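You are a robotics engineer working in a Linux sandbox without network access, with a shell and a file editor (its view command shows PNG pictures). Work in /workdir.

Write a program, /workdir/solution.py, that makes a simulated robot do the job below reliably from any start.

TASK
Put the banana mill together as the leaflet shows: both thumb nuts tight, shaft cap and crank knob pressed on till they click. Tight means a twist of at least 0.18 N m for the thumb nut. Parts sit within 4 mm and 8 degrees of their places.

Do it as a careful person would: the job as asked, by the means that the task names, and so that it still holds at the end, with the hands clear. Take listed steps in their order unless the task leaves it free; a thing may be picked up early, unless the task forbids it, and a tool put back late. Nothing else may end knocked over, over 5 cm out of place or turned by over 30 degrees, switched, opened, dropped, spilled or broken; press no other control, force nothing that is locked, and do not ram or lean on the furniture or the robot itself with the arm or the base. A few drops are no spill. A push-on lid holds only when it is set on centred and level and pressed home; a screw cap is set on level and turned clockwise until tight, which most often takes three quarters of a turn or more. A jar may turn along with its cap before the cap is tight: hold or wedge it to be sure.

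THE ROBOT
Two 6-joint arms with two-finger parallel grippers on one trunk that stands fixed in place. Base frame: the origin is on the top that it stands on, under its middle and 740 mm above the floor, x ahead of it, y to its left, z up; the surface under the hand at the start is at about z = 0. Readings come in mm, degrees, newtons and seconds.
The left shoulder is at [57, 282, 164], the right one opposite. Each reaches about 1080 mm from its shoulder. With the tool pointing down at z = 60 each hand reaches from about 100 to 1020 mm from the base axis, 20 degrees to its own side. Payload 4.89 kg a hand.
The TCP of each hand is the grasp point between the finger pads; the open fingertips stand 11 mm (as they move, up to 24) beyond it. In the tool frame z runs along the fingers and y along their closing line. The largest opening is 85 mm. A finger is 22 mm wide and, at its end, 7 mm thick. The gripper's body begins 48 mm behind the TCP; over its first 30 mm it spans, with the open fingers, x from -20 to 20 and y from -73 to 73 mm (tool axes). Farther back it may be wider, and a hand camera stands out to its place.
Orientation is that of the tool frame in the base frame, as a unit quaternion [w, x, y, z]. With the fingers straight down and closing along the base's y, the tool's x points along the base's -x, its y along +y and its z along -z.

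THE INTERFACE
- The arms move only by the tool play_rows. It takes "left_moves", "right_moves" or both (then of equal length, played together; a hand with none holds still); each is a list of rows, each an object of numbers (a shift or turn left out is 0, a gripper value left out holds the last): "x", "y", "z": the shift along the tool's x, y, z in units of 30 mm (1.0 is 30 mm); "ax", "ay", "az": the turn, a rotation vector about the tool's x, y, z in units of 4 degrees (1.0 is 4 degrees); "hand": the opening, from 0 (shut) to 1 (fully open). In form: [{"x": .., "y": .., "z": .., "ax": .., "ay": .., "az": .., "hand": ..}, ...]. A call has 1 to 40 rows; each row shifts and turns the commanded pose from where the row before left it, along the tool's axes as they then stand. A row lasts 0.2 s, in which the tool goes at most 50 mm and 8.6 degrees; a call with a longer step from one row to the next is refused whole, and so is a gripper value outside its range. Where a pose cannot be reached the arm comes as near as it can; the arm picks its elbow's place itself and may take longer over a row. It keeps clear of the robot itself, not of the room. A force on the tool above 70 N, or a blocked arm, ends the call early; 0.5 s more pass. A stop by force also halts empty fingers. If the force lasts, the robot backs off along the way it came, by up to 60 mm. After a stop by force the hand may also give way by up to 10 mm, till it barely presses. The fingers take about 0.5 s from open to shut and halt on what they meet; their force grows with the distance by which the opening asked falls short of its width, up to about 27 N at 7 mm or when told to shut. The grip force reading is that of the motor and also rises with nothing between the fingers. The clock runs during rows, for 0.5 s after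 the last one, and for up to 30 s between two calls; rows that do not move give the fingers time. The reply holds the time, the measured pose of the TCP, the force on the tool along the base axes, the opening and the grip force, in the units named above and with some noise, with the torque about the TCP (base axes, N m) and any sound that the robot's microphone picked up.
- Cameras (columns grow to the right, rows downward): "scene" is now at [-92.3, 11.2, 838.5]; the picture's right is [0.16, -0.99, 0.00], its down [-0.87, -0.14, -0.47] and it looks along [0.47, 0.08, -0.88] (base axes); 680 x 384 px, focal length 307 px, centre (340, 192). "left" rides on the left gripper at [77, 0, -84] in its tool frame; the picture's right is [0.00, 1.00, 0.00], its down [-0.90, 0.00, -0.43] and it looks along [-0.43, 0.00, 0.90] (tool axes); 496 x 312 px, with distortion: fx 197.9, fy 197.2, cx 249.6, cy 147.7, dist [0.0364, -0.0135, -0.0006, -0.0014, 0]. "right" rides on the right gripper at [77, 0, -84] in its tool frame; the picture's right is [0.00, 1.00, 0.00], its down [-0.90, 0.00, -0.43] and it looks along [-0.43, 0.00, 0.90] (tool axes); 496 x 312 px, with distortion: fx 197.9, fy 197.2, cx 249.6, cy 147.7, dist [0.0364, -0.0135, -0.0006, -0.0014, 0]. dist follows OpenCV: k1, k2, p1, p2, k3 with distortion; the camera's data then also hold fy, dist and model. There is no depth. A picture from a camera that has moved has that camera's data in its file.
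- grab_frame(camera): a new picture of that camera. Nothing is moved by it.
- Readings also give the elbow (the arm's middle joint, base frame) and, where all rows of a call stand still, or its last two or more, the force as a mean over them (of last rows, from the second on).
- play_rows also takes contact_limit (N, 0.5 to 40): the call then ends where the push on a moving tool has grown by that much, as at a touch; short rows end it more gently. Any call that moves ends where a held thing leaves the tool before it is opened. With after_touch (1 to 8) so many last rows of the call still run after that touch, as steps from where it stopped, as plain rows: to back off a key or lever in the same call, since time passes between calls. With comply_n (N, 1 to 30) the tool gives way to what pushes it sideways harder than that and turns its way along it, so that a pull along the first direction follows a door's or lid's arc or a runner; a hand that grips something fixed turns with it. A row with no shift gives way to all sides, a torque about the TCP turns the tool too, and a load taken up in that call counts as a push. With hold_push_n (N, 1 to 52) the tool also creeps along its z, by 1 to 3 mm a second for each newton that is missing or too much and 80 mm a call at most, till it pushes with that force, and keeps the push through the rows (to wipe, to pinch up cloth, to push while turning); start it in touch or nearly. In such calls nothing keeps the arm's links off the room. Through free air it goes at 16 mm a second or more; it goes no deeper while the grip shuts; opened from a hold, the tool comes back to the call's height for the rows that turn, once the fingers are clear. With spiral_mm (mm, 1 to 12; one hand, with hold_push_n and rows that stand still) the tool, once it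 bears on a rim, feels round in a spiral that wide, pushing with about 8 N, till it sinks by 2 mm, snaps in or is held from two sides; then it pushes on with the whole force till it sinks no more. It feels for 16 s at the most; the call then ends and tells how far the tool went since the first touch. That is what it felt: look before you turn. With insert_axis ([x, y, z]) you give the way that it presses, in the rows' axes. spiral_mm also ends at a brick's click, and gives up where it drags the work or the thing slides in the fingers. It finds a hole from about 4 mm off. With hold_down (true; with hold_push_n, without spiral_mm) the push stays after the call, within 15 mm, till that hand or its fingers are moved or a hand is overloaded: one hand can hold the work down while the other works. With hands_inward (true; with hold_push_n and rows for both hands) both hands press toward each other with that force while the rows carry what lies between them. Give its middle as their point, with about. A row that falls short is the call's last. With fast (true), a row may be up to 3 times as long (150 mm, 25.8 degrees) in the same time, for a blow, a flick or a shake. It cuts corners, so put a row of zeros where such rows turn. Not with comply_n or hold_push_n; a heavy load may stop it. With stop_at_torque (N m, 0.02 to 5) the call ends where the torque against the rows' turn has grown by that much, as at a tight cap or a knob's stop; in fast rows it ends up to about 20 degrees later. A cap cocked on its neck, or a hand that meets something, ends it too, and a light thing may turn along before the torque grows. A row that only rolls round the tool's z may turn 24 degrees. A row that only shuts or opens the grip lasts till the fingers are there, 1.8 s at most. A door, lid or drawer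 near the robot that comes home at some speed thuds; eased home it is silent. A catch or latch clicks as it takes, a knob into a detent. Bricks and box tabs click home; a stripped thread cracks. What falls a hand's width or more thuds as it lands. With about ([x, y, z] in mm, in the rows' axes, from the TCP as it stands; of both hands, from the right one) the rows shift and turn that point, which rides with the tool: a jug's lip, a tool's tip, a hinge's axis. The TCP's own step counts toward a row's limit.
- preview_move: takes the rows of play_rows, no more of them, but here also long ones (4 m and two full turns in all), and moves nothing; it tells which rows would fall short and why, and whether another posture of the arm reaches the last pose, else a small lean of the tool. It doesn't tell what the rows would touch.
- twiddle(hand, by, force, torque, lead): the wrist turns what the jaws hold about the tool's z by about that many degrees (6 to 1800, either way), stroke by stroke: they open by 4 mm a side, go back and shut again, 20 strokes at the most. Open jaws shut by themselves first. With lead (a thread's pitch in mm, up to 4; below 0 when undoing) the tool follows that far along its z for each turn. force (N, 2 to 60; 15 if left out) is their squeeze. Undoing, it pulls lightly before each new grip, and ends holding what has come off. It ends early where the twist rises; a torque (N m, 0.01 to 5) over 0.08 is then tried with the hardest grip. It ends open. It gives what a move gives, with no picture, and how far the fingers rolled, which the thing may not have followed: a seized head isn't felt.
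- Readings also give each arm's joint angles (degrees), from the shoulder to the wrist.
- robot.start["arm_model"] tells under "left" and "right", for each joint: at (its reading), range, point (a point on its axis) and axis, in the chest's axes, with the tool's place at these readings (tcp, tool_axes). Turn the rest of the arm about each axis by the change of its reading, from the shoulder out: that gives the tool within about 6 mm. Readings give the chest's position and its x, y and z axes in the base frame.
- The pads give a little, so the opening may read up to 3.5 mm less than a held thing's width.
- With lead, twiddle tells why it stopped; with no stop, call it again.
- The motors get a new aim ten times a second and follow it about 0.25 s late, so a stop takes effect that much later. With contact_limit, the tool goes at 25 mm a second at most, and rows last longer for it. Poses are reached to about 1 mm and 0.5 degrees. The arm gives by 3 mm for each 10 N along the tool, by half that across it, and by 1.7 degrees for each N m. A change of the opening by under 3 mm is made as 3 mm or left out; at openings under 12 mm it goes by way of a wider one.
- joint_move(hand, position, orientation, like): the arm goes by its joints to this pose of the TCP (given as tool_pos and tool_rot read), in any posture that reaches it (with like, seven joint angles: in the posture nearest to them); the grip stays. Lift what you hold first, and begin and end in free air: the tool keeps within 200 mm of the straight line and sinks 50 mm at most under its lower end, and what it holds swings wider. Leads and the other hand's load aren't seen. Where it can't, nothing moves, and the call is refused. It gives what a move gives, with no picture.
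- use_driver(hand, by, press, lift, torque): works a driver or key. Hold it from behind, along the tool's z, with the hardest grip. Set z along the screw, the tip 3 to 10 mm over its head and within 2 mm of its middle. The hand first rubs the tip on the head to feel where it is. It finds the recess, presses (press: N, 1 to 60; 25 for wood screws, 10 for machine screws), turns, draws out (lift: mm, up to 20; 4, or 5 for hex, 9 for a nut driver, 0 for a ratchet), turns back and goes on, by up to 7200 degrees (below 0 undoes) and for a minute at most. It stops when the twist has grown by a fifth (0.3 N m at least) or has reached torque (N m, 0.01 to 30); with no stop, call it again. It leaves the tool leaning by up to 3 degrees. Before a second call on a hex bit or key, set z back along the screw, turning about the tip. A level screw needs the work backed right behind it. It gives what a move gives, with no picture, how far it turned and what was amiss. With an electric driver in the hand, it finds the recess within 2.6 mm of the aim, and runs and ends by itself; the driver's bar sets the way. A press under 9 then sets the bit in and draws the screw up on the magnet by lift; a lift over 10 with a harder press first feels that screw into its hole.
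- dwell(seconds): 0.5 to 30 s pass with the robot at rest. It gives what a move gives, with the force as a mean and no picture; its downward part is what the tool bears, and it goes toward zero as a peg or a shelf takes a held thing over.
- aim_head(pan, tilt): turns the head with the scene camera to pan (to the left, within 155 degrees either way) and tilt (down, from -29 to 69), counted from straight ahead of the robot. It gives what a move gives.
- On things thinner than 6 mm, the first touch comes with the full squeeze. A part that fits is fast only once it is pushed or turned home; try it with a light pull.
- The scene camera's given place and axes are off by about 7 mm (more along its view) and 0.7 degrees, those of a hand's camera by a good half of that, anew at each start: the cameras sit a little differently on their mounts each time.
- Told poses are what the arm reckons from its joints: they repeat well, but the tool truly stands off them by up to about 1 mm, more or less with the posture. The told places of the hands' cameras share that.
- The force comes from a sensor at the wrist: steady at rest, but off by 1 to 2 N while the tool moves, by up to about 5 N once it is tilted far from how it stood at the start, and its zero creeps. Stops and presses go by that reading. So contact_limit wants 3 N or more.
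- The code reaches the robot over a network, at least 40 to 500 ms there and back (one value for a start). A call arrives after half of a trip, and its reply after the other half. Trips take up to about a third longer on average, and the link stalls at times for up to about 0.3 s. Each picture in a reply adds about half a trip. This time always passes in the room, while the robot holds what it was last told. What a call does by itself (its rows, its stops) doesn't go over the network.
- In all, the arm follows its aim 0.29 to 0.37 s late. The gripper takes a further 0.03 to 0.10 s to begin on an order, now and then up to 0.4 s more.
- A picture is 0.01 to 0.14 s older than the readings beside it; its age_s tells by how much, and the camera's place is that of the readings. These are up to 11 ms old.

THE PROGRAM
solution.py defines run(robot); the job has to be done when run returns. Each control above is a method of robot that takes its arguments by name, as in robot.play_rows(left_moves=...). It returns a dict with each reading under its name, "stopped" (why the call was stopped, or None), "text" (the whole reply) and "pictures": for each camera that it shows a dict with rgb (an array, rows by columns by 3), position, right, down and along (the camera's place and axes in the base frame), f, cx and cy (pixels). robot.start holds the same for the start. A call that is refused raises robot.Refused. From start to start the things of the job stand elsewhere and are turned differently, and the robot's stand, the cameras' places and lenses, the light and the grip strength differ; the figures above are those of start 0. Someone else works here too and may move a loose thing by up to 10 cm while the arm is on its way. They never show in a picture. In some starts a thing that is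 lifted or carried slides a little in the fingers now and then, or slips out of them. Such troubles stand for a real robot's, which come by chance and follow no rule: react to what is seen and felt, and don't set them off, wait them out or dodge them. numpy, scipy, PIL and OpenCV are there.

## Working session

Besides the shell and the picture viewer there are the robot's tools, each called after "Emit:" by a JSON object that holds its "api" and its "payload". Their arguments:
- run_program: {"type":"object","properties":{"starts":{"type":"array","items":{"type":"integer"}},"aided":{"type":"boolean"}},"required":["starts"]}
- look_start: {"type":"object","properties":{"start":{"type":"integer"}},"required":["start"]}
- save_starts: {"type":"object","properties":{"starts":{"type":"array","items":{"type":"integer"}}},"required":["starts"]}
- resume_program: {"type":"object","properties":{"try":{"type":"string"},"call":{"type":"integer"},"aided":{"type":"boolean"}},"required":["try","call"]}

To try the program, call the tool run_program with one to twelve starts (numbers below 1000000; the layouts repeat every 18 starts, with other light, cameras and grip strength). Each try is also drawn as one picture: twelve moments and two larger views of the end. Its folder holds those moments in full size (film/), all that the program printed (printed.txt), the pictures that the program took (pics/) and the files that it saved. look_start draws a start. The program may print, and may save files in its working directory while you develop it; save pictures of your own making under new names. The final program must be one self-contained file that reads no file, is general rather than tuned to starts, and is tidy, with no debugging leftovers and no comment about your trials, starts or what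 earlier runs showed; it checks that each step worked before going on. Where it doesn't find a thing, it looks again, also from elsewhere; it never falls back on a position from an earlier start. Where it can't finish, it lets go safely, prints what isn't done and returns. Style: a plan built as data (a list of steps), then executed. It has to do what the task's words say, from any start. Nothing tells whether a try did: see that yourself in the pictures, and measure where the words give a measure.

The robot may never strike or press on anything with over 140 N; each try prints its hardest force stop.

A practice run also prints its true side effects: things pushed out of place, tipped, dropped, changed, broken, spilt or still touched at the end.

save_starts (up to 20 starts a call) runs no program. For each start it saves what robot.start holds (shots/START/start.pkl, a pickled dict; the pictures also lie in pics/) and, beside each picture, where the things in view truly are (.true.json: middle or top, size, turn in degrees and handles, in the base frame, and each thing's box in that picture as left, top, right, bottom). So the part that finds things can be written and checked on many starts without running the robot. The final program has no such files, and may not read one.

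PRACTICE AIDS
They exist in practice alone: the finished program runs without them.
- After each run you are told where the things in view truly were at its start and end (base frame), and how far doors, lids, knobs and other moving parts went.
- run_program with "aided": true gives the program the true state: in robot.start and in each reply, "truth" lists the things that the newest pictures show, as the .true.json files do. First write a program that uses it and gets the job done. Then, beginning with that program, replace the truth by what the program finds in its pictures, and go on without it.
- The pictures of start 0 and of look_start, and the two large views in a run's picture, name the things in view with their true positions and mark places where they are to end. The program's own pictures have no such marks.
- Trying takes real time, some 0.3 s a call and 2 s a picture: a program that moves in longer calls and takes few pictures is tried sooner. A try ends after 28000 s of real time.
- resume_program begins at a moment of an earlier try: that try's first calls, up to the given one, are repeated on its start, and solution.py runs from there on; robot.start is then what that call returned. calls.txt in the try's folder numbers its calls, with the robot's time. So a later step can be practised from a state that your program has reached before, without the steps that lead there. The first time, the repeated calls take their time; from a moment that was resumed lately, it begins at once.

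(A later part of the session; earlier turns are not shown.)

```bash
cd /workdir/dev; ls; wc -l src/*; cat /tmp/mc1.txt | awk '{print $1}' | sort | uniq -c; grep FAIL /tmp/mc1.txt | head -50; ps aux | grep python | head
```

```text
ab.py
aided.py
c4.py
c5.py
c6.py
calib0.py
calib1.py
calib2.py
calib3.py
col.pkl
col.py
col2.py
d1.py
d10.py
d2.py
d3.py
d4.py
d5.py
d6.py
d7.py
d8.py
d9.py
dbg.py
e1.py
e2.py
e3.py
e4.py
e5.py
e6.py
e7.py
e8.py
e9.py
ed.py
err0.pkl
err1.pkl
err2.pkl
ev.py
explib.py
f0.txt
f8.txt
fake.py
found0.pkl
found1.pkl
found10.pkl
found11.pkl
found12.pkl
found13.pkl
found14.pkl
found15.pkl
found16.pkl
found17.pkl
found2.pkl
found3.pkl
found4.pkl
found5.pkl
found6.pkl
found7.pkl
found8.pkl
found9.pkl
hand0.py
lab.py
mc.py
meas.py
mk.sh
mkd.sh
mont.py
mount0.pkl
mounts.pkl
o1.txt
o2.txt
ortho.py
p1.py
p2.py
p3.py
parts0.py
phys.py
rep.py
resnap.py
src
st.py
t1.py
t2.py
t_arm.py
tmp_over.py
trace.py
truth0.pkl
v1.py
v2.py
v3.py
v4.py
v5.py
v6.py
vis0.py
viz.py
why.py
  118 src/10_geometry.py
  116 src/20_shape.py
  200 src/30_models.py
  246 src/40_vision.py
  295 src/50_world.py
  111 src/60_arm.py
  291 src/70_motion.py
  104 src/75_grasps.py
  464 src/80_cell.py
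   47 src/90_plan.py
 1992 total
      2 FAIL
      3 ok
FAIL 8 6 bridge tilt0 [295. -79.  20.] [ 99. -80.] near7 FAIL 2s T= [0.137, -0.991, 0.0, 295.06, 0.991, 0.137, 0.0, -78.855, 0.0, 0.0, 1.0, 16.0]
FAIL 16 9 crank tilt168 [ 312. -257.   23.] [277. -63.] near74 LAY rw24.4/c16.1/tilt12>12/t168 LAY rw24.4/c15.5/tilt12>12/t168 LAY rw24.4/c4.2/tilt3>3/t168 LAY rw24.4/c4.2/tilt3>3/t168 FAIL 32s T= [0.89, -0.411, 0.196, 295.024, -0.401, -0.912, -0.088, -248.678, 0.215, 0.0, -0.977, 31.49]
agent     7292  0.0  0.0   4320  2648 ?        S    14:02   0:00 grep python
```

```bash
cd /workdir/dev; cat mk.sh; cat mc.py; cat src/90_plan*
```

```text
cd /workdir/dev; cat src/*.py "$@" > ../solution.py
exec(open('/workdir/dev/p2.py').read().split("if __name__=='__main__':\n  for")[0])
rng=np.random.default_rng(int(sys.argv[1])); t_end=time.time()+float(sys.argv[2])
while time.time()<t_end:
    n=int(rng.integers(18)); k=int(rng.integers(12)); F,c,W=setup(n,k); st=PLAN[k]
    t=next(t for t in W.things if t.kind.name==st.kind and t.seat is None); room=W.room(t)
    for _ in range(200):
        spot=t.middle*(1,1,0)+np.append(circle(rng.uniform(10,110),1,rng.uniform(0,360))[0],0)
        if W.walls(spot)<60 or min(np.linalg.norm(spot[:2]-f) for f in ((0,0),(60,420),(60,-420)))<85+t.shape.radius or spot[0]<60: continue
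        down=t.kind.rests[int(rng.integers(len(t.kind.rests)))] if rng.random()<0.6 else -Z
        T=shift(*spot)@turn(Z,rng.uniform(0,360))@spin(swing(down,-Z))@shift(*-t.shape.middle); P=apply(T,t.shape.cloud); fl=W.floor(P)
        if fl.min()!=fl.max(): continue
        T=moved(T,(fl[0]-apply(T,t.shape.corners)[:,2].min())*Z)
        if room.tree.query(apply(T,t.shape.cloud))[0].min()>3 and (abs(apply(inverse(W.base.pose),spot)[:2])>PLATE_HALF).any(): break
    else: continue
    t.pose=T; b=apply(inverse(W.board),t.middle).round(); m0=t.middle.round(); near=room.tree.query(apply(T,t.shape.cloud))[0].min(); t0=time.time(); o,m=chain(c,st,t)
    print('FAIL' if m is None else 'ok',n,k,st.kind,'tilt%.0f'%angle_between(T[:3,2],Z),m0,b[:2],'near%.0f'%near,' '.join(o),'%.0fs'%(time.time()-t0),'T=',np.round(T[:3].ravel(),3).tolist() if m is None else '',flush=True)


# ---------------------------------------------------------------------------
# The plan: the leaflet's steps, in its order.
# ---------------------------------------------------------------------------

@dataclass
class Step:
    name: str
    kind: str
    seat: tuple              # where the part's origin belongs, in the mill's frame
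    entry: float             # how far it goes down from its first possible touch
    carrier: str = 'base'    # the part that it goes onto or into
    keyed: bool = False      # its place turns with that part
    proud: float = 0.0       # how far it stands over its seat till it is made fast
    finish: object = None    # the skill that makes it fast


PLAN = [
    Step('cup into the ring', 'cup', (0, 0, 15.8), 5),
    Step('hopper over the posts', 'hopper', (0, 0, 60.3), 69),
    Step('sieve into the hopper', 'sieve', (0, 0, 87.3), 37, 'hopper'),
    Step('paddle onto the pin', 'paddle', (0, 0, 90.3), 22, 'sieve'),
    Step('left sleeve', 'sleeve', (-POST_X, 0, 89.3), 65),
    Step('right sleeve', 'sleeve', (POST_X, 0, 89.3), 65),
    Step('bridge over the posts', 'bridge', (0, 0, 132), 33),
    Step('left thumb nut', 'nut', (-POST_X, 0, 140), 6, proud=8, finish=Cell.screw),
    Step('right thumb nut', 'nut', (POST_X, 0, 140), 6, proud=8, finish=Cell.screw),
    Step('crank onto the shaft', 'crank', (0, 0, 140), 25, 'paddle', keyed=True),
    Step('shaft cap', 'cap', (0, 0, 155.3), 7, 'crank', proud=1.5, finish=Cell.press),
    Step('crank knob', 'knob', (CRANK_ARM, 0, 149.8), 13, 'crank', keyed=True, proud=1.5, finish=Cell.press),
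]


def run(robot):
    cell, to_do = Cell(robot), list(PLAN)
    try:
        persist('looking round', cell.explore)
        while to_do:
            cell.perform(to_do[0])
            print(f'{to_do.pop(0).name}: done')
    except Trouble as trouble:
        print(f'Giving up: {trouble}. Not done: {", ".join(step.name for step in to_do)}.')
    try:
        persist('standing back', cell.stand_back)
    except Trouble:
        print('The hands could not be parked.')
```

```bash
cd /workdir/dev; cat src/80_cell.py
```

```text
# ---------------------------------------------------------------------------
# The robot at its table: the skills that the plan calls on.
# ---------------------------------------------------------------------------

STEP_ATTEMPTS = 10
SEAT_TOLERANCE = 3.0
NUT_TORQUE, NUT_PITCH = 0.28, 1.25


def persist(name, action, attempts=3):
    """Carry out an action, starting over from where things stand after any trouble."""
    for _ in range(attempts):
        try:
            return action()
        except Trouble as trouble:
            print(f'{name}: {trouble}')
    raise Trouble(f'{name} failed {attempts} times')


class Cell:
    """The robot, its two hands and what it knows of the table."""

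    def __init__(self, robot):
        self.robot, self.readings, self.sounds = robot, dict(robot.start), []
        self.hands = {name: Hand(self, name) for name in ('left', 'right')}
        self.active = self.hands['left']    # the hand whose turn it is; the other one is parked
        self.world, self.explored = None, False

    def call(self, control, **arguments):
        try:
            reply = getattr(self.robot, control)(**arguments)
        except self.robot.Refused as refusal:
            raise Trouble(f'{control} was refused: {refusal}') from None
        self.readings.update(reply)
        self.sounds.append(str(reply.get('heard', '')))
        return reply

    def room(self, *without):
        """What the hands must keep clear of: till the table is explored, all that could stand on it."""
        if self.world is None:
            return Room(np.zeros((0, 3)), lambda points: np.clip(0.8 * points[:, 0] - 263, 185, 275),
                        lambda points: np.inf)
        room = self.world.room(*without)
        if not self.explored:
            room.floor = lambda points: 185 if self.world.base.pose is None else 95
        return room

    def robot_outline(self, viewer=None):
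        """The screens and the spheres by which the robot itself can block a view."""
        screens, beads = [], []
        for hand in self.hands.values():
            boxes = hand_boxes(hand.width)[:9 if hand is viewer else None]
            screens.append(Screen(boxes_shape(boxes + [[-1], [1]]), hand.pose))
            beads += hand.arm.beads(hand.joints)[:2 if hand is viewer else 3]
        return screens, np.concatenate(beads)

    def take_turn(self, hand):
        hand.other.park()
        self.active = hand
        return hand

    def hand_near(self, spot):
        return self.hands['left' if spot[1] > 100 else 'right']

    # Finding things.

    def explore(self):
        """Find the board, calibrate both hand cameras on the base and find every part."""
        for hand in sorted(self.hands.values(), key=lambda hand: -hand.arm.side * hand.pose[1, 3]):
            hand.park()
        world = self.world = World(self.find_board(), [(0, 0)] + [hand.arm.foot[:2] for hand in self.hands.values()])
        self.explored, views = False, []
        for hand in self.hands.values():
            own = self.survey(hand, 320)
            if world.base.pose is None:
                world.base.pose = self.find_base(hand, own)
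            own += hand.look_at(apply(world.base.pose, 15 * Z), 90, 250, (15, 35, 35, 35))
            world.base.pose = hand.calibrate(own, world.base)
            views += own
        world.board = refine_board(world.board, views)
        world.find_parts(views)
        self.explored = True

    def find_board(self):
        for pan, tilt in ((8, 60), (-10, 55), (25, 55)):
            self.call('aim_head', pan=pan, tilt=tilt)
            picture = self.call('grab_frame', camera='scene')['pictures']['scene']
            board = find_board(View(picture, told_pose(picture), *self.robot_outline()))
            if board is not None:
                return levelled(board, 0)
        raise Trouble('the board is not to be seen')

    def find_base(self, hand, views):
        world = self.world
        score, T = world.find(world.base, views)
        if score < LIKELY:
            score, T = world.find(world.base, views + self.survey(hand, 400, 30))
        if score < LIKELY:
            raise Trouble('the base of the mill is not to be seen')
        return world.base.nearest(T, world.board)

    def survey(self, hand, distance, slant=10):
        """Views of a hand's half of the board and of the table round it."""
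        self.take_turn(hand)
        corners = np.array([(320, 70, 0), (320, -150, 0), (110, -170, 0), (110, 70, 0)]) * (-hand.arm.side, 1, 1)
        spots = apply(self.world.board, corners)
        return [view for spot in spots for view in hand.look_at(spot, 120, distance, [slant])]

    def seek(self, thing):
        """Look for a thing round the place where it last was, then all over the table."""
        last = None if thing.pose is None else thing.middle * (1, 1, 0) + BOARD_TOP * Z
        thing.pose, thing.seat, thing.lost = None, None, False

        def looks():
            if last is not None:
                yield self.take_turn(self.hand_near(last)).look_at(last, 130, 260, (10, 30, 30), self.world.screens())
            for distance, slant in ((300, 10), (260, 35)):
                yield [view for hand in self.hands.values() for view in self.survey(hand, distance, slant)]

        best = (LIKELY, None)
        for views in looks():
            best = likeliest([best, self.world.find(thing, views)])
            if best[0] > SURE:
                break
        thing.pose = best[1]
        if thing.pose is None:
            raise Trouble(f'a {thing.kind.name} is not to be seen')

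    def close_views(self, hand, thing, earlier=()):
        radius = thing.shape.radius
        self.take_turn(hand)
        return hand.look_at(thing.middle, radius, 135 + radius, (30, 30), self.world.screens(thing), earlier)

    def examine(self, hand, thing):
        """Look closely at a thing from two sides and renew its pose. Returns the views."""
        views = self.close_views(hand, thing)
        if thing.seat is None:
            score, T = self.world.search(thing, thing.middle, 10, views)
        else:
            self.track_mill(views)
            score, T = self.world.search_over_seat(thing, 70, views)
        if score < (LIKELY if thing.seat is None else PART_SEEN):
            self.world.miss(thing)
            raise Trouble(f'the {thing.kind.name} is not where it was')
        thing.pose = self.world.unsunk(thing.shape, T)
        return views

    def track_mill(self, views):
        """Renew the mill's pose from views of it, and take any slight lean that they show out of their cameras."""
        world, base = self.world, self.world.base
        support, motion = world.sight_mill(views)
        if support < MILL_SEEN:
            score, T = world.search(base, base.middle, 130, views)
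            if score > LIKELY:
                world.move_mill(levelled(base.nearest(T, base.pose)))
                support, motion = world.sight_mill(views)
        if support < MILL_SEEN:
            raise Trouble('the mill is not to be made out')
        seen = motion @ base.pose
        world.move_mill(levelled(seen))
        for view in views:
            view.camera = base.pose @ inverse(seen) @ view.camera

    # Taking and leaving things.

    def plan(self, thing, goals, fitting, hands=None):
        return plan_move(hands or list(self.hands.values()), thing, goals, self.world.room(thing), fitting)

    def plan_lay_down(self, thing, hands=None):
        """The best way to lay a thing on a free spot, as upright as one hold allows."""
        for goals in lying_poses(thing.kind, self.world.free_spots(thing.middle)[0]):
            move = self.plan(thing, goals, False, hands)
            if move is not None:
                return move
        return None

    def pick(self, thing, move, views):
        hand, width, world = self.take_turn(move.hand), move.pinch.width, self.world
        T = move.start @ inverse(move.grip)
        hand.approach(T @ shift(z=-55), -T[:3, 2], opening(world.room(thing), T, width))
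        view, screens = hand.look(), world.screens(thing)
        thing.pose = fit(thing.shape, move.start, [view, *views], (3, 3, 0.2, 0.2, 0.2, 3), screens)
        if likeness(thing.kind, thing.pose, [view], screens)[0] < UNLIKE:
            raise Trouble(f'the {thing.kind.name} has moved')
        T = thing.pose @ inverse(move.grip)
        hand.line(T @ shift(z=-40))
        if hand.feel_toward(T, 6, 5) and gap(hand.pose, T)[0] > 3:
            hand.failures.append(T)
            raise Trouble(f'the fingers met something on their way to the {thing.kind.name}')
        hand.settle(T)
        miss = (inverse(hand.pose) @ T)[:3, 3] * (1, 0, 1)
        hand.set_width(0)
        if not -4 < hand.width - width < 2.5:
            if hand.width < 1.5:
                world.miss(thing)
            else:
                hand.failures.append(T)
            hand.set_width(max(width, hand.width) + 13)
            raise Trouble(f'the fingers did not close on the {thing.kind.name} as they should')
        hand.load, hand.grip, hand.pinch = thing, shift(*miss) @ move.grip, move.pinch
        thing.seat = None
        hand.withdraw(Z, 30)

    def release(self, hand):
        thing, hand.load = hand.load, None
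        hand.set_width(opening(self.world.room(thing), hand.aim, hand.pinch.width))
        hand.withdraw(-hand.aim[:3, 2], 60)

    def lay_down(self, hand, goal):
        T = goal @ inverse(hand.grip)
        hand.approach(moved(T, 15 * Z), Z)
        hand.feel_toward(moved(T, -4 * Z), 4, 2)
        self.release(hand)

    def let_go(self):
        """Lay down whatever is held, and bring both hands into the open."""
        for hand in self.hands.values():
            if self.room(hand.load).box_gap(hand.pose, hand.boxes()) < hand.TRAVEL_GAP and self.explored:
                hand.withdraw(Z if hand.load else -hand.aim[:3, 2], 10)
            if hand.load is not None:
                for goals in lying_poses(hand.load.kind, self.world.free_spots(hand.load.middle)[0]):
                    i = stance(hand, np.array(goals) @ inverse(hand.grip), hand.pinch.width, self.room(hand.load))[1]
                    if i is not None:
                        self.lay_down(self.take_turn(hand), goals[i])
                        break

    # Fitting parts.

    def carrier(self, step):
        return next(thing for thing in self.world.mill() if thing.kind.name == step.carrier)

    def seat_frame(self, step):
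        """The mill's frame, moved along with the play of the part that carries a step's seat."""
        mill, carrier = self.world.base.pose, self.carrier(step)
        if carrier.seat is None:
            return mill
        followed = carrier.pose @ inverse(carrier.seat)
        return levelled(followed if step.keyed else pose(mill[:3, :3], followed[:3, 3]))

    def seats(self, step):
        frame = self.seat_frame(step)
        return [frame @ moved(S, step.seat) for S in KINDS[step.kind].symmetries()]

    def examine_carrier(self, step):
        """Look closely how the part that carries a step's seat is turned."""
        carrier = self.carrier(step)
        views = self.close_views(self.hand_near(carrier.middle), carrier)
        self.track_mill(views)
        self.world.sight_play(carrier, views, wrap(np.arange(0, carrier.kind.period, 8), carrier.kind.period), 4)

    def choose(self, step):
        """Of the loose things of a step's kind, the one that is best to take."""
        things = [thing for thing in self.world.things if thing.kind.name == step.kind and thing.seat is None]
        known = [thing for thing in things if thing in self.world.known()]
        if len(known) < 2:
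            return (known or things)[0]
        moves = [self.plan(thing, self.seats(step), True) for thing in known]
        return known[np.argmin([move.cost if move else np.inf for move in moves])]

    def fetch(self, step, thing):
        """Pick a thing up so that it can be fitted, by way of a free spot if need be. Returns the move."""
        for _ in range(4):
            move = self.plan(thing, self.seats(step), True) or self.plan_lay_down(thing)
            hand = move.hand if move else self.hand_near(thing.middle)
            views = self.examine(hand, thing)
            move = self.plan(thing, self.seats(step), True, [hand]) or self.plan(thing, self.seats(step), True)
            if move is not None:
                self.pick(thing, move, views)
                return move
            move = self.plan_lay_down(thing)
            if move is None:
                break
            self.pick(thing, move, views)
            self.lay_down(move.hand, move.goal)
        raise Trouble(f'there is no way to take hold of the {thing.kind.name}')

    def sight_grip(self, hand, view, doubtful):
        """Renew the pose of the held thing if the view shows that it has slid in the fingers."""
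        thing, closing = hand.load, hand.pose[:3, 1]
        down = unit(closing * closing[2] - Z)
        frame = pose(np.column_stack([np.cross(closing, down), closing, down]), (thing.pose @ hand.pinch.frame)[:3, 3])
        slid = self.world.search_in_fingers(thing, frame, view)
        before, after = (likeness(thing.kind, T, [view], self.world.screens(thing))[0] for T in (thing.pose, slid))
        if after > before + (0.03 if doubtful else 0.12):
            thing.pose, hand.grip = slid, inverse(hand.pose) @ slid
        if max(before, after) < UNLIKE:
            raise Trouble(f'the {thing.kind.name} does not lie in the fingers as it should')

    def take_aim(self, hand, step, seat, doubtful):
        """From above the seat, measure the mill and the held thing. Returns the tool pose that seats it."""
        view = hand.look()
        self.track_mill([view])
        if self.carrier(step) is not self.world.base:
            self.world.sight_play(self.carrier(step), [view])
        goal = self.seat_frame(step) @ seat
        self.sight_grip(hand, view, doubtful)
        if not hand.load.kind.period:
            axis = hand.load.pose[:3, 2]
            upright = spin(swing(axis, Z * np.sign(axis[2]))) @ hand.load.pose
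            goal = pose(upright[:3, :3], goal[:3, 3])
        return moved(goal @ inverse(hand.grip), step.proud * Z)

    def clicked(self):
        return any('snap' in sound or 'click' in sound for sound in self.sounds)

    def lower(self, hand, step, home):
        """Lower the held thing from over its seat, feeling for the way in. Returns how far it stays over it."""
        def height():
            return 0 if self.clicked() else hand.pose[2, 3] - home[2, 3]

        def go_down(limit):
            hand.feel_toward(moved(hand.aim, -(height() + 7) * Z), limit)

        def spiral():
            hand.push_down(8, spiral_mm=4 if height() > step.entry - 6 else 2.5)

        def wriggle():
            if step.keyed and hand.load.kind.period:
                angles = [*range(0, 15, 3), *range(15, -15, -3), *range(-15, 1, 3)]
                hand.push_down(7, [turned(hand.aim, angle * Z, hand.load.pose[:3, 3]) for angle in angles])

        hand.line(moved(home, (step.entry + 4) * Z))
        hand.settle(hand.aim)
        go_down(4)
        for way_in in (lambda: None, spiral, wriggle, spiral):
            if height() > SEAT_TOLERANCE:
                way_in()
            if height() > SEAT_TOLERANCE:
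                go_down(8)
        return height()

    def fit_in(self, step, thing, move):
        """Carry a held thing to its seat and leave it there."""
        hand, seat, self.sounds = move.hand, inverse(self.seat_frame(step)) @ move.goal, []
        hand.carry(moved(move.goal @ inverse(hand.grip), (step.proud + step.entry + 16) * Z))
        for doubtful in (False,) if step.keyed else (False, True):
            home = self.take_aim(hand, step, seat, doubtful)
            height = self.lower(hand, step, home)
            lowest = -4 - 0.1 * np.linalg.norm(hand.pinch.frame[:2, 3])
            if lowest < height < np.clip(step.entry - 8, SEAT_TOLERANCE, 6):
                thing.seat = turn(Z, self.true_up(hand, step)) @ seat if step.keyed else seat
                self.release(hand)
                return
            hand.feel_toward(moved(hand.aim, (step.entry + 16 - height) * Z), 12, 5)
        raise Trouble(f'the {thing.kind.name} does not go down onto its seat')

    def true_up(self, hand, step):
        """Swing a held thing round the shaft, and its carrier with it, till the crank points along the mill.

        Returns the angle by which it still stands off.
        """
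        mill, carrier = self.world.base.pose, self.carrier(step)

        def angle():
            return heading(apply(inverse(mill) @ hand.load.pose, (CRANK_ARM - step.seat[0]) * X))

        before = angle()
        if abs(before) > 2.5:
            turns = np.linspace(0, -before, 2 + int(abs(before) / 4))
            poses = [turned(hand.aim, share * Z, mill[:3, 3]) for share in turns]
            room, obstacles = self.room(hand.load), hand.obstacles()
            poses = list(itertools.takewhile(lambda T: hand.slack(T, room, obstacles) > -8, poses))
            hand.play(poses + poses[-1:], contact_limit=10)
            carrier.pose = turned(carrier.pose, (angle() - before) * Z, mill[:3, 3])
        return angle()

    def is_seated(self, thing, proud=0.0):
        """Look from three sides whether a thing sits on its seat, or at most so proud of it."""
        views = [self.active.look()]
        views += self.close_views(self.active, thing, views)
        self.track_mill(views)
        support, T = self.world.search_over_seat(thing, 24, views)
        if support < PART_SEEN:
            return False
        proper = self.world.base.pose @ thing.seat
        thing.pose = pose((turn(Z, spin_of(T @ inverse(proper))[2]) @ proper)[:3, :3], T[:3, 3])
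        return T[2, 3] - proper[2, 3] < proud + SEAT_TOLERANCE

    def upright_stance(self, point, width, thing):
        """A hand and its pose with the fingertips straight down at a point, and the wrist near its middle."""
        tools = [shift(*point) @ turn(Z, yaw) @ DOWN @ shift(z=-fingertip(width)) for yaw in range(0, 360, 15)]
        for hand in (self.active, self.active.other):
            i = stance(hand, tools, width, self.world.room(thing))[1]
            if i is not None:
                return self.take_turn(hand), tools[i]
        raise Trouble(f'neither hand can get at the {thing.kind.name}')

    def twirl(self, thing, turns):
        """Turn a nut on its post by each of these angles, till something stops it. Returns what did."""
        width, stopped = thing.kind.pinches[0].width, None
        hand, T = self.upright_stance(apply(self.world.base.pose @ thing.seat, 6.5 * Z), width, thing)
        hand.approach(T, Z, width + 13)
        for angle in turns:
            hand.line(pose(hand.aim[:3, :3], T[:3, 3]))
            hand.settle(hand.aim)
            stopped = self.call('twiddle', hand=hand.name, by=angle, force=20, torque=NUT_TORQUE * (1 + (angle < 0)),
                                lead=NUT_PITCH * (1 if angle > 0 else -1))['stopped']
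            hand.aim = hand.pose
            if stopped:
                break
        hand.set_width(width + 13)
        hand.withdraw(Z, 60)
        return stopped or 'it keeps turning'

    def screw(self, thing):
        """Turn a nut that sits on its post down till it is tight."""
        stopped = self.twirl(thing, [1800] * 6)
        if 'torque asked' not in stopped:
            raise Trouble(f'the nut did not come tight ({stopped})')
        if not self.is_seated(thing):
            self.twirl(thing, [-720])
            raise Trouble('the nut came tight before it was down')

    def press(self, thing):
        """Press a thing home with the shut fingers, ever harder, till it clicks."""
        if self.clicked():
            return
        hand, T = self.upright_stance(apply(thing.pose, thing.shape.corners[:, 2].max() * Z), 0, thing)
        hand.approach(moved(T, 12 * Z), Z, 0)
        hand.settle(hand.aim)
        if hand.feel_toward(moved(T, -6 * Z), 4, 2):
            for force in (10, 18, 26, 34, 42, 50):
                if not self.clicked():
                    hand.push_down(force)
        hand.withdraw(Z, 70)
        hand.set_width(FULL_WIDTH)
        if not self.clicked():
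            raise Trouble(f'the {thing.kind.name} did not click')
        if not self.is_seated(thing):
            raise Trouble(f'the {thing.kind.name} is not down on its seat')

    def recover(self, step, thing):
        """Find a thing that is not where it was thought to be; it may have fallen onto its seat."""
        if thing.pose is not None and thing.seat is None:
            seat = min(self.seats(step), key=lambda T: gap(T, thing.pose)[1])
            if np.linalg.norm((seat - thing.pose)[:2, 3]) < 15:
                thing.pose, thing.seat, thing.lost = seat, inverse(self.world.base.pose) @ seat, False
                return
        self.seek(thing)

    def attempt(self, step, thing):
        """Fit one part and make it fast, beginning from wherever it now is."""
        self.let_go()
        if thing not in self.world.known():
            self.recover(step, thing)
        if thing.seat is None or not self.is_seated(thing, step.proud):
            if step.keyed:
                self.examine_carrier(step)
            self.fit_in(step, thing, self.fetch(step, thing))
            if not self.is_seated(thing, step.proud):
                raise Trouble(f'the {step.kind} does not sit on its seat')
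        if step.finish is not None:
            step.finish(self, thing)

    def perform(self, step):
        thing, self.sounds = self.choose(step), []
        persist(step.name, lambda: self.attempt(step, thing), STEP_ATTEMPTS)

    def stand_back(self):
        self.let_go()
        for hand in self.hands.values():
            hand.park()
```

```bash
cd /workdir/dev; cat src/10_geometry.py src/20_shape.py src/30_models.py
```

```text
"""Puts the banana mill together in the order of its leaflet.

The parts are found by fitting models of them to the pictures of the hand cameras. Each one is then examined from
close by, picked up with a hold that also suits its seat, aimed by sight, lowered by feel and checked. The list of
steps, PLAN, stands at the end of this file.
"""

import copy
import functools
import itertools
from dataclasses import dataclass

import cv2
import numpy as np
from scipy import ndimage
from scipy.spatial import cKDTree
from scipy.spatial.transform import Rotation

# ---------------------------------------------------------------------------
# Geometry. Lengths are in mm, angles in degrees, poses are 4 x 4 matrices.
# ---------------------------------------------------------------------------

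X, Y, Z = np.eye(3)


def unit(v):
    v = np.asarray(v, float)
    return v / np.maximum(np.linalg.norm(v, axis=-1, keepdims=True), 1e-12)


def pose(rotation=None, position=(0, 0, 0)):
    T = np.eye(4)
    if rotation is not None:
        T[:3, :3] = rotation
    T[:3, 3] = position
    return T


def shift(x=0.0, y=0.0, z=0.0):
    return pose(None, (x, y, z))


def spin(vector):
    """The pose that turns by a rotation vector."""
    return pose(cv2.Rodrigues(np.radians(np.asarray(vector, float)))[0])


def turn(axis, angle):
    return spin(unit(axis) * angle)


def spin_of(T):
    """The rotation vector of a pose."""
    return np.degrees(Rotation.from_matrix(T[:3, :3]).as_rotvec())


def inverse(T):
    return pose(T[:3, :3].T, -T[:3, :3].T @ T[:3, 3])


def apply(T, points):
    return np.asarray(points, float) @ T[:3, :3].T + T[:3, 3]


def moved(T, offset):
    """The pose T shifted along the base axes."""
    return shift(*offset) @ T


def turned(T, vector, about):
    """The pose T turned by a rotation vector (base axes) about a point."""
    return shift(*about) @ spin(vector) @ shift(*-np.asarray(about, float)) @ T


def between(A, B, share):
    """The pose that lies this share of the way from A to B."""
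    T = A @ spin(spin_of(inverse(A) @ B) * share)
    T[:3, 3] = A[:3, 3] + share * (B[:3, 3] - A[:3, 3])
    return T


def gap(A, B):
    """The distance and the angle between two poses."""
    return np.linalg.norm(A[:3, 3] - B[:3, 3]), np.linalg.norm(spin_of(inverse(A) @ B))


def angle_between(a, b):
    return np.degrees(np.arccos(np.clip(unit(a) @ unit(b), -1, 1)))


def swing(a, b):
    """The shortest rotation vector that takes direction a to direction b."""
    return unit(np.cross(a, b) + 1e-9 * np.cross(a, (0.6, 0.7, 0.4))) * angle_between(a, b)


def heading(v):
    return np.degrees(np.arctan2(v[1], v[0]))


def wrap(angle, period=360.0):
    return (angle + period / 2) % period - period / 2


def circle(radius, count, phase=0.0):
    a = np.radians(phase) + np.arange(count) * 2 * np.pi / count
    return radius * np.stack([np.cos(a), np.sin(a)], 1)


def cheapest(options, further, bound=np.inf):
    """Of (cost, item) pairs, the one that is cheapest with its further cost; (inf, None) if none beats the bound."""
    best = (np.inf, None)
    for cost, item in sorted(options, key=lambda option: option[0]):
        if cost >= bound:
            break
        cost += further(item)
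        if cost < bound:
            bound, best = cost, (cost, item)
    return best


# ---------------------------------------------------------------------------
# Shapes: solids as triangles, with points along their edges and on their faces.
# ---------------------------------------------------------------------------

class Shape:
    """A solid that is put together from turned pieces and prisms."""

    def __init__(self, spacing=1.5):
        self.spacing = spacing
        self.triangles = np.zeros((0, 3, 3))
        self.paints = np.zeros(0, 'U8')
        self.edges = np.zeros((0, 4, 3))    # point, direction and the normals of both faces
        self.sharp = np.zeros(0, bool)

    def _add_edges(self, rows, sharp, at):
        rows = np.array(rows, float).reshape(-1, 4, 3) @ at[:3, :3].T
        rows[:, 0] += at[:3, 3]
        self.edges = np.concatenate([self.edges, rows])
        self.sharp = np.concatenate([self.sharp, np.full(len(rows), sharp)])

    def _add_faces(self, triangles, paint, at):
        triangles = apply(at, np.array(triangles, float).reshape(-1, 3, 3))
        area = np.linalg.norm(np.cross(triangles[:, 1] - triangles[:, 0], triangles[:, 2] - triangles[:, 0]), axis=1)
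        self.triangles = np.concatenate([self.triangles, triangles[area > 1e-6]])
        self.paints = np.concatenate([self.paints, np.full((area > 1e-6).sum(), paint)])

    def _along(self, a, b):
        count = max(1, round(np.linalg.norm(b - a) / self.spacing))
        return [a + (b - a) * (i + 0.5) / count for i in range(count)]

    def _ring(self, r, z, normal_a, normal_b, at):
        rows = [[(r * c, r * s, z), (-s, c, 0)] + [(n[0] * c, n[0] * s, n[1]) for n in (normal_a, normal_b)]
                for c, s in circle(1, max(12, round(2 * np.pi * r / self.spacing)))]
        self._add_edges(rows, True, at)

    def lathe(self, profile, paint, at=np.eye(4)):
        """Add a turned piece; its closed profile of (radius, height) runs up the outside."""
        profile = np.array(profile, float)
        steps = np.roll(profile, -1, 0) - profile
        normals = unit(steps[:, ::-1] * (1, -1))
        coarse = circle(1, 28 if profile[:, 0].max() > 20 else 16)
        fine, before, after = circle(1, 60), circle(1, 60, -3), circle(1, 60, 3)
        for i, (a, step, n) in enumerate(zip(profile, steps, normals)):
            b = a + step
            if a[0] == 0 and b[0] == 0:
                continue
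            low, high = (np.column_stack([r * coarse, np.full(len(coarse), z)]) for r, z in (a, b))
            low2, high2 = np.roll(low, -1, 0), np.roll(high, -1, 0)
            self._add_faces(np.stack([low, low2, high2, low, high2, high], 1), paint, at)
            if a[0] > 0:
                count = len(self.sharp)
                self._ring(a[0], a[1], normals[i - 1], n, at)
                self.sharp[count:] = normals[i - 1] @ n < 0.8
            if n[0] > 0.2:
                rows = [[(*(r * f), z), (*(step[0] * f), step[1]), (*(n[0] * p), n[1]), (*(n[0] * q), n[1])]
                        for r, z in self._along(a, b) for f, p, q in zip(fine, before, after)]
                self._add_edges(rows, False, at)
        return self

    def prism(self, outline, bottom, top, paint, at=np.eye(4)):
        """Add a prism over a convex, anticlockwise outline."""
        low, high = (np.column_stack([outline, np.full(len(outline), z)]) for z in (bottom, top))
        normals = unit(np.cross(np.roll(low, -1, 0) - low, Z))
        rows, faces = [], []
        for i in range(len(low)):
            j = (i + 1) % len(low)
            rows += [[p, low[j] - low[i], normals[i], -Z] for p in self._along(low[i], low[j])]
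            rows += [[p, low[j] - low[i], normals[i], Z] for p in self._along(high[i], high[j])]
            rows += [[p, Z, normals[i], normals[j]] for p in self._along(low[j], high[j])]
            faces += [[low[i], low[j], high[j]], [low[i], high[j], high[i]],
                      [low[0], low[j], low[i]], [high[0], high[i], high[j]]]
        self._add_edges(rows, True, at)
        self._add_faces(faces, paint, at)
        return self

    def box(self, xs, ys, zs, paint, at=np.eye(4)):
        return self.prism([(xs[0], ys[0]), (xs[1], ys[0]), (xs[1], ys[1]), (xs[0], ys[1])], *zs, paint, at)

    def hole(self, radius, bottom, top, at):
        """Mark both mouths of a hole through a plate."""
        self._ring(radius, top, (0, 1), (0, 1), at)
        self._ring(radius, bottom, (0, -1), (0, -1), at)
        return self

    def finish(self):
        """Scatter points evenly over the faces."""
        a, b, c = self.triangles.transpose(1, 0, 2)
        cross = np.cross(b - a, c - a)
        area = np.linalg.norm(cross, axis=1) / 2
        count = int(np.clip(area.sum() / 5, 500, 1600))
        face = np.searchsorted(np.cumsum(area), (np.arange(count) + 0.5) * area.sum() / count)
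        u, v = (np.arange(count)[:, None] * (0.7548777, 0.5698403) % 1).T
        u, v = np.where(u + v > 1, 1 - u, u)[:, None], np.where(u + v > 1, 1 - v, v)[:, None]
        self.skin = a[face] + u * (b - a)[face] + v * (c - a)[face]
        self.skin_normals, self.skin_paints = unit(cross[face]), self.paints[face]
        self.corners = np.unique(self.triangles.reshape(-1, 3).round(2), axis=0)
        self.middle = (self.corners.min(0) + self.corners.max(0)) / 2
        self.radius = np.linalg.norm(self.corners - self.middle, axis=1).max()
        self.cloud = np.concatenate([self.corners[::2], self.skin[::2]])
        return self


def hidden(eye, points, triangles):
    """Which points lie behind one of the triangles, seen from the eye."""
    a, b, c = (triangles - eye).transpose(1, 0, 2)
    normal = np.cross(b - a, c - a)
    depth = np.einsum('ij,ij->i', normal, a)
    front = depth < 0
    a, b, c, normal, depth = (m[front].astype(np.float32) for m in (a, b, c, normal, depth))
    rays = (points - eye).astype(np.float32)
    hit = rays @ normal.T < depth
    for p, q in ((a, b), (b, c), (c, a)):
        hit &= rays @ np.cross(p, q).T <= 0
    return hit.any(1)


# ---------------------------------------------------------------------------
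# The things of the job. A part's origin is under its axis, and its z points up
# as it sits in the mill. The mill's x runs from the left post to the right one.
# ---------------------------------------------------------------------------

BOARD_HALF = np.array([400.0, 165.0])
BOARD_TOP = 16.0
WALL_X, WALL_Y = 790.0, 368.0    # from the board's middle: the walls to its right and behind it
RACK_X, RACK_Y = -630.0, 90.0    # and the near corner of the rack to its left
REST_X, REST_Y, REST_HEIGHT = 45.0, -115.0, 10.0
PLATE_HALF = np.array([90.0, 50.0])
PLATE_TOP = 15.0
POST_X = 68.0
CRANK_ARM = 40.0


def base_shape():
    s = Shape(2.5).box(*zip(-PLATE_HALF, PLATE_HALF), (3, PLATE_TOP), 'cream')
    s.lathe([(30, 15), (33, 15), (33, 19), (30, 19)], 'cream')
    for x in (-POST_X, POST_X):
        s.lathe([(0, 15), (8, 15), (8, 85), (4, 85), (4, 153), (3, 154), (0, 154)], 'steel', shift(x))
    return s.finish()


def board_shape():
    return Shape(4).box(*zip(-BOARD_HALF, BOARD_HALF), (0, BOARD_TOP), 'green').finish()


def board_fittings_shape():
    """The pegs and the two rests that are fixed to the board."""
    s = Shape(8)
    for x, y, radius in ((160, 80, 5), (250, 90, 3.5), (310, 90, 3.5)):
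        s.lathe([(0, 0), (radius, 0), (radius, 14), (0, 14)], 'cream', shift(x, y, BOARD_TOP))
    for x in (-REST_X, REST_X):
        s.box((-4, 4), (-20, 20), (0, REST_HEIGHT), 'cream', shift(x, REST_Y, BOARD_TOP))
    return s.finish()


def leaflet_shape():
    """The room of the leaflet, which leans back behind the board's far edge."""
    return Shape(8).box((-215, 215), (0, 335), (-4, 0), 'cream', shift(y=173) @ turn(X, 54)).finish()


def cup_shape():
    return Shape(2).lathe([(0, 0), (28, 0), (28, 40), (26, 40), (26, 2), (0, 2)], 'yellow').finish()


def hopper_shape():
    s = Shape(2).lathe([(18.5, 0), (21, 0), (21, 5), (37, 23), (45.5, 23), (45.5, 64), (42.3, 64), (42.3, 27.5),
                        (36.5, 27.5), (18.5, 5)], 'steel')
    for side in (0, 180):
        s.box((45, 81), (-12, 12), (25, 29), 'steel', turn(Z, side))
        s.hole(5, 25, 29, turn(Z, side) @ shift(POST_X))
    return s.finish()


def sieve_shape():
    return Shape(2).lathe([(0, 0), (41.3, 0), (41.3, 3), (6, 3), (6, 22.5), (4.5, 24), (0, 24)], 'brass').finish()


def paddle_shape():
    s = Shape().lathe([(6.5, 0), (10.5, 0), (10.5, 29), (0, 29), (0, 22), (6.5, 22)], 'red')
    for side in (0, 120, 240):
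        s.box((10, 38.8), (-1.2, 1.2), (-8.8, 8.8), 'red', turn(Z, side) @ shift(z=7.1) @ turn(X, -49))
    s.lathe([(0, 29), (6, 29), (6, 47.3), (0, 47.3)], 'steel')
    s.prism(circle(5.8, 6, 30), 47.3, 64.8, 'steel')
    return s.lathe([(0, 64.8), (4, 64.8), (4, 73), (3, 74), (0, 74)], 'steel').finish()


def sleeve_shape():
    return Shape().lathe([(5, 0), (9, 0), (9, 42.7), (5, 42.7)], 'black').finish()


def bridge_shape():
    s = Shape(2).box((-82, 82), (-13, 13), (0, 8), 'steel')
    return s.hole(6.6, 0, 8, shift()).hole(4.7, 0, 8, shift(POST_X)).hole(4.7, 0, 8, shift(-POST_X)).finish()


def nut_shape():
    return Shape().lathe([(4.2, 0), (9, 0), (9, 4.3), (13.4, 4.3), (13.4, 14.8), (4.2, 14.8)], 'brass').finish()


def crank_shape():
    s = Shape().lathe([(5.9, 0), (12.2, 0), (12.2, 12.5), (5.9, 12.5)], 'black')
    s.box((10, 46), (-7, 7), (0, 7.5), 'black')
    return s.lathe([(0, 7.5), (4, 7.5), (4, 23), (3, 24), (0, 24)], 'steel', shift(CRANK_ARM)).finish()


def cap_shape():
    return Shape(1).lathe([(4, 0), (9.5, 0), (9.5, 12.8), (6, 16), (0, 16), (0, 9), (4, 9)], 'red').finish()


def knob_shape():
    return Shape(1).lathe([(4, 0), (9.9, 0), (10.1, 15), (11.5, 26.5), (7.6, 32), (0, 32), (0, 15), (4, 15)],
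                          'wood').finish()


@dataclass(eq=False)
class Pinch:
    """Where the pads can close on a part: along the y of a frame whose origin lies between them."""
    frame: np.ndarray
    width: float
    bite: float            # how far the fingertips should pass that origin
    fits: bool = True      # good for fitting the part, not only for laying it down elsewhere


@dataclass(eq=False)
class Kind:
    """One kind of thing: its looks, the ways that it can lie and the ways to hold it."""
    name: str
    shape: Shape
    paint: str
    period: float          # it looks the same after this turn about its axis; 0 if it is round
    rests: tuple           # its directions that can point down when it lies loose
    pinches: tuple = ()
    count: int = 1
    reversible: bool = False
    tipping: float = 0     # let go with this much lean, it still falls upright

    def symmetries(self):
        turns = [turn(Z, angle) for angle in np.arange(0, 360, self.period or 15)]
        over = turned(np.eye(4), X * 180, self.shape.middle)
        return turns + [over @ T for T in turns if self.reversible]


def end_pinch(length, bite):
    """The hold from end to end on a round part that lies on its side."""
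    return Pinch(shift(z=length / 2) @ turn(X, 90), length, bite, fits=False)


# In the order in which they are looked for: the plainest first.
KINDS = {kind.name: kind for kind in (
    Kind('base', base_shape(), 'cream', 180, (-Z,)),
    Kind('hopper', hopper_shape(), 'steel', 180,
         (-Z, *((x, 1, z) for x in (0, 0.5, -0.5) for z in (-1.1, 0))),
         tuple(Pinch(turn(Z, angle) @ shift(0, 43.3, 56), 4.6, 14, fits=not angle) for angle in (0, 45, -45, 90))),
    Kind('bridge', bridge_shape(), 'steel', 180, (-Z,),
         (Pinch(shift(z=4), 26, 5),)),
    Kind('cup', cup_shape(), 'yellow', 0, (-Z, X, Z),
         (Pinch(shift(z=30), 56, 12),), tipping=30),
    Kind('sieve', sieve_shape(), 'brass', 0, (-Z,),
         (Pinch(shift(z=15), 12, 8),)),
    Kind('paddle', paddle_shape(), 'red', 120, (-Z, (0.43, 0.85, 0.31), (0.46, 0.58, -0.67)),
         (Pinch(shift(z=56) @ turn(Z, 30), 10, 7), Pinch(shift(z=42), 12, 7, fits=False))),
    Kind('sleeve', sleeve_shape(), 'black', 0, (-Z, X),
         (Pinch(shift(z=30), 18, 9), end_pinch(42.7, 6)), count=2, reversible=True),
    Kind('crank', crank_shape(), 'black', 360, (-Z, (0.11, 1, 0), (0.11, -1, 0), (-0.22, 0, 1)),
         (Pinch(shift(z=6.5), 24.4, 4.5),
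          Pinch(shift(CRANK_ARM, 0, 16), 8, 6, fits=False),
          *(Pinch(shift(CRANK_ARM, 0, z) @ turn(Z, 90), 8, 6, fits=False) for z in (16, 20))), tipping=30),
    Kind('knob', knob_shape(), 'wood', 0, (-Z, (1, 0, -0.06), Z),
         (Pinch(shift(z=24), 23, 8), end_pinch(32, 6))),
    Kind('nut', nut_shape(), 'brass', 0, (-Z, X, Z),
         (Pinch(shift(z=9.5), 26.8, 6), end_pinch(14.8, 7)), count=2, tipping=15),
    Kind('cap', cap_shape(), 'red', 0, (-Z, X, Z),
         (Pinch(shift(z=8), 19, 6), end_pinch(16, 6)), tipping=15),
)}


# ---------------------------------------------------------------------------
# The hand, in the tool frame.
# ---------------------------------------------------------------------------

FULL_WIDTH = 85.0
DOWN = turn(Y, 180)
PADS = [0, 4]    # among the hand's boxes


def fingertip(width):
    """How far the fingertips stand beyond the TCP at this opening."""
    return np.sqrt(57.5 ** 2 - (width / 2 - 5.7) ** 2) - 33.2


def hand_boxes(width):
    """Boxes (rows of low and high corner) that enclose the fingers, the body and the camera."""
    tip, half = fingertip(width), width / 2
    finger = [((-11, half, tip - 37.5), (11, half + 7, tip)),
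              ((-8, half + 6, tip - 42), (8, half + 12.5, tip - 6)),
              ((-15, max(half - 6, min(half, 7)), tip - 62), (15, half + 32, tip - 42)),
              ((-20, max(half * 0.3, 6), -92), (20, 62 + half * 0.27, tip - 58))]
    mirrored = [((lo[0], -hi[1], lo[2]), (hi[0], -lo[1], hi[2])) for lo, hi in finger]
    body = [((-20, -42, -100), (20, 42, -48)), ((-37, -37, -150), (37, 37, -96)),
            ((-56, -16, -122), (-30, 16, -80)), ((60, -15, -118), (100, 15, -78)), ((30, -8, -120), (70, 8, -98))]
    return np.array(finger + mirrored + body, float)


def boxes_shape(boxes, spacing=50):
    s = Shape(spacing)
    for low, high in boxes:
        s.box(*zip(low, high), 'black')
    return s


def strips_shape(width):
    """The light strips on the sides of the fingers that face the camera."""
    tip, half = fingertip(width), width / 2
    strips = [((10.99, low, tip - 38), (11, low + 5.25, tip - 3.7)) for low in (half + 1.55, -half - 6.8)]
    return boxes_shape(strips, 1.5)
```

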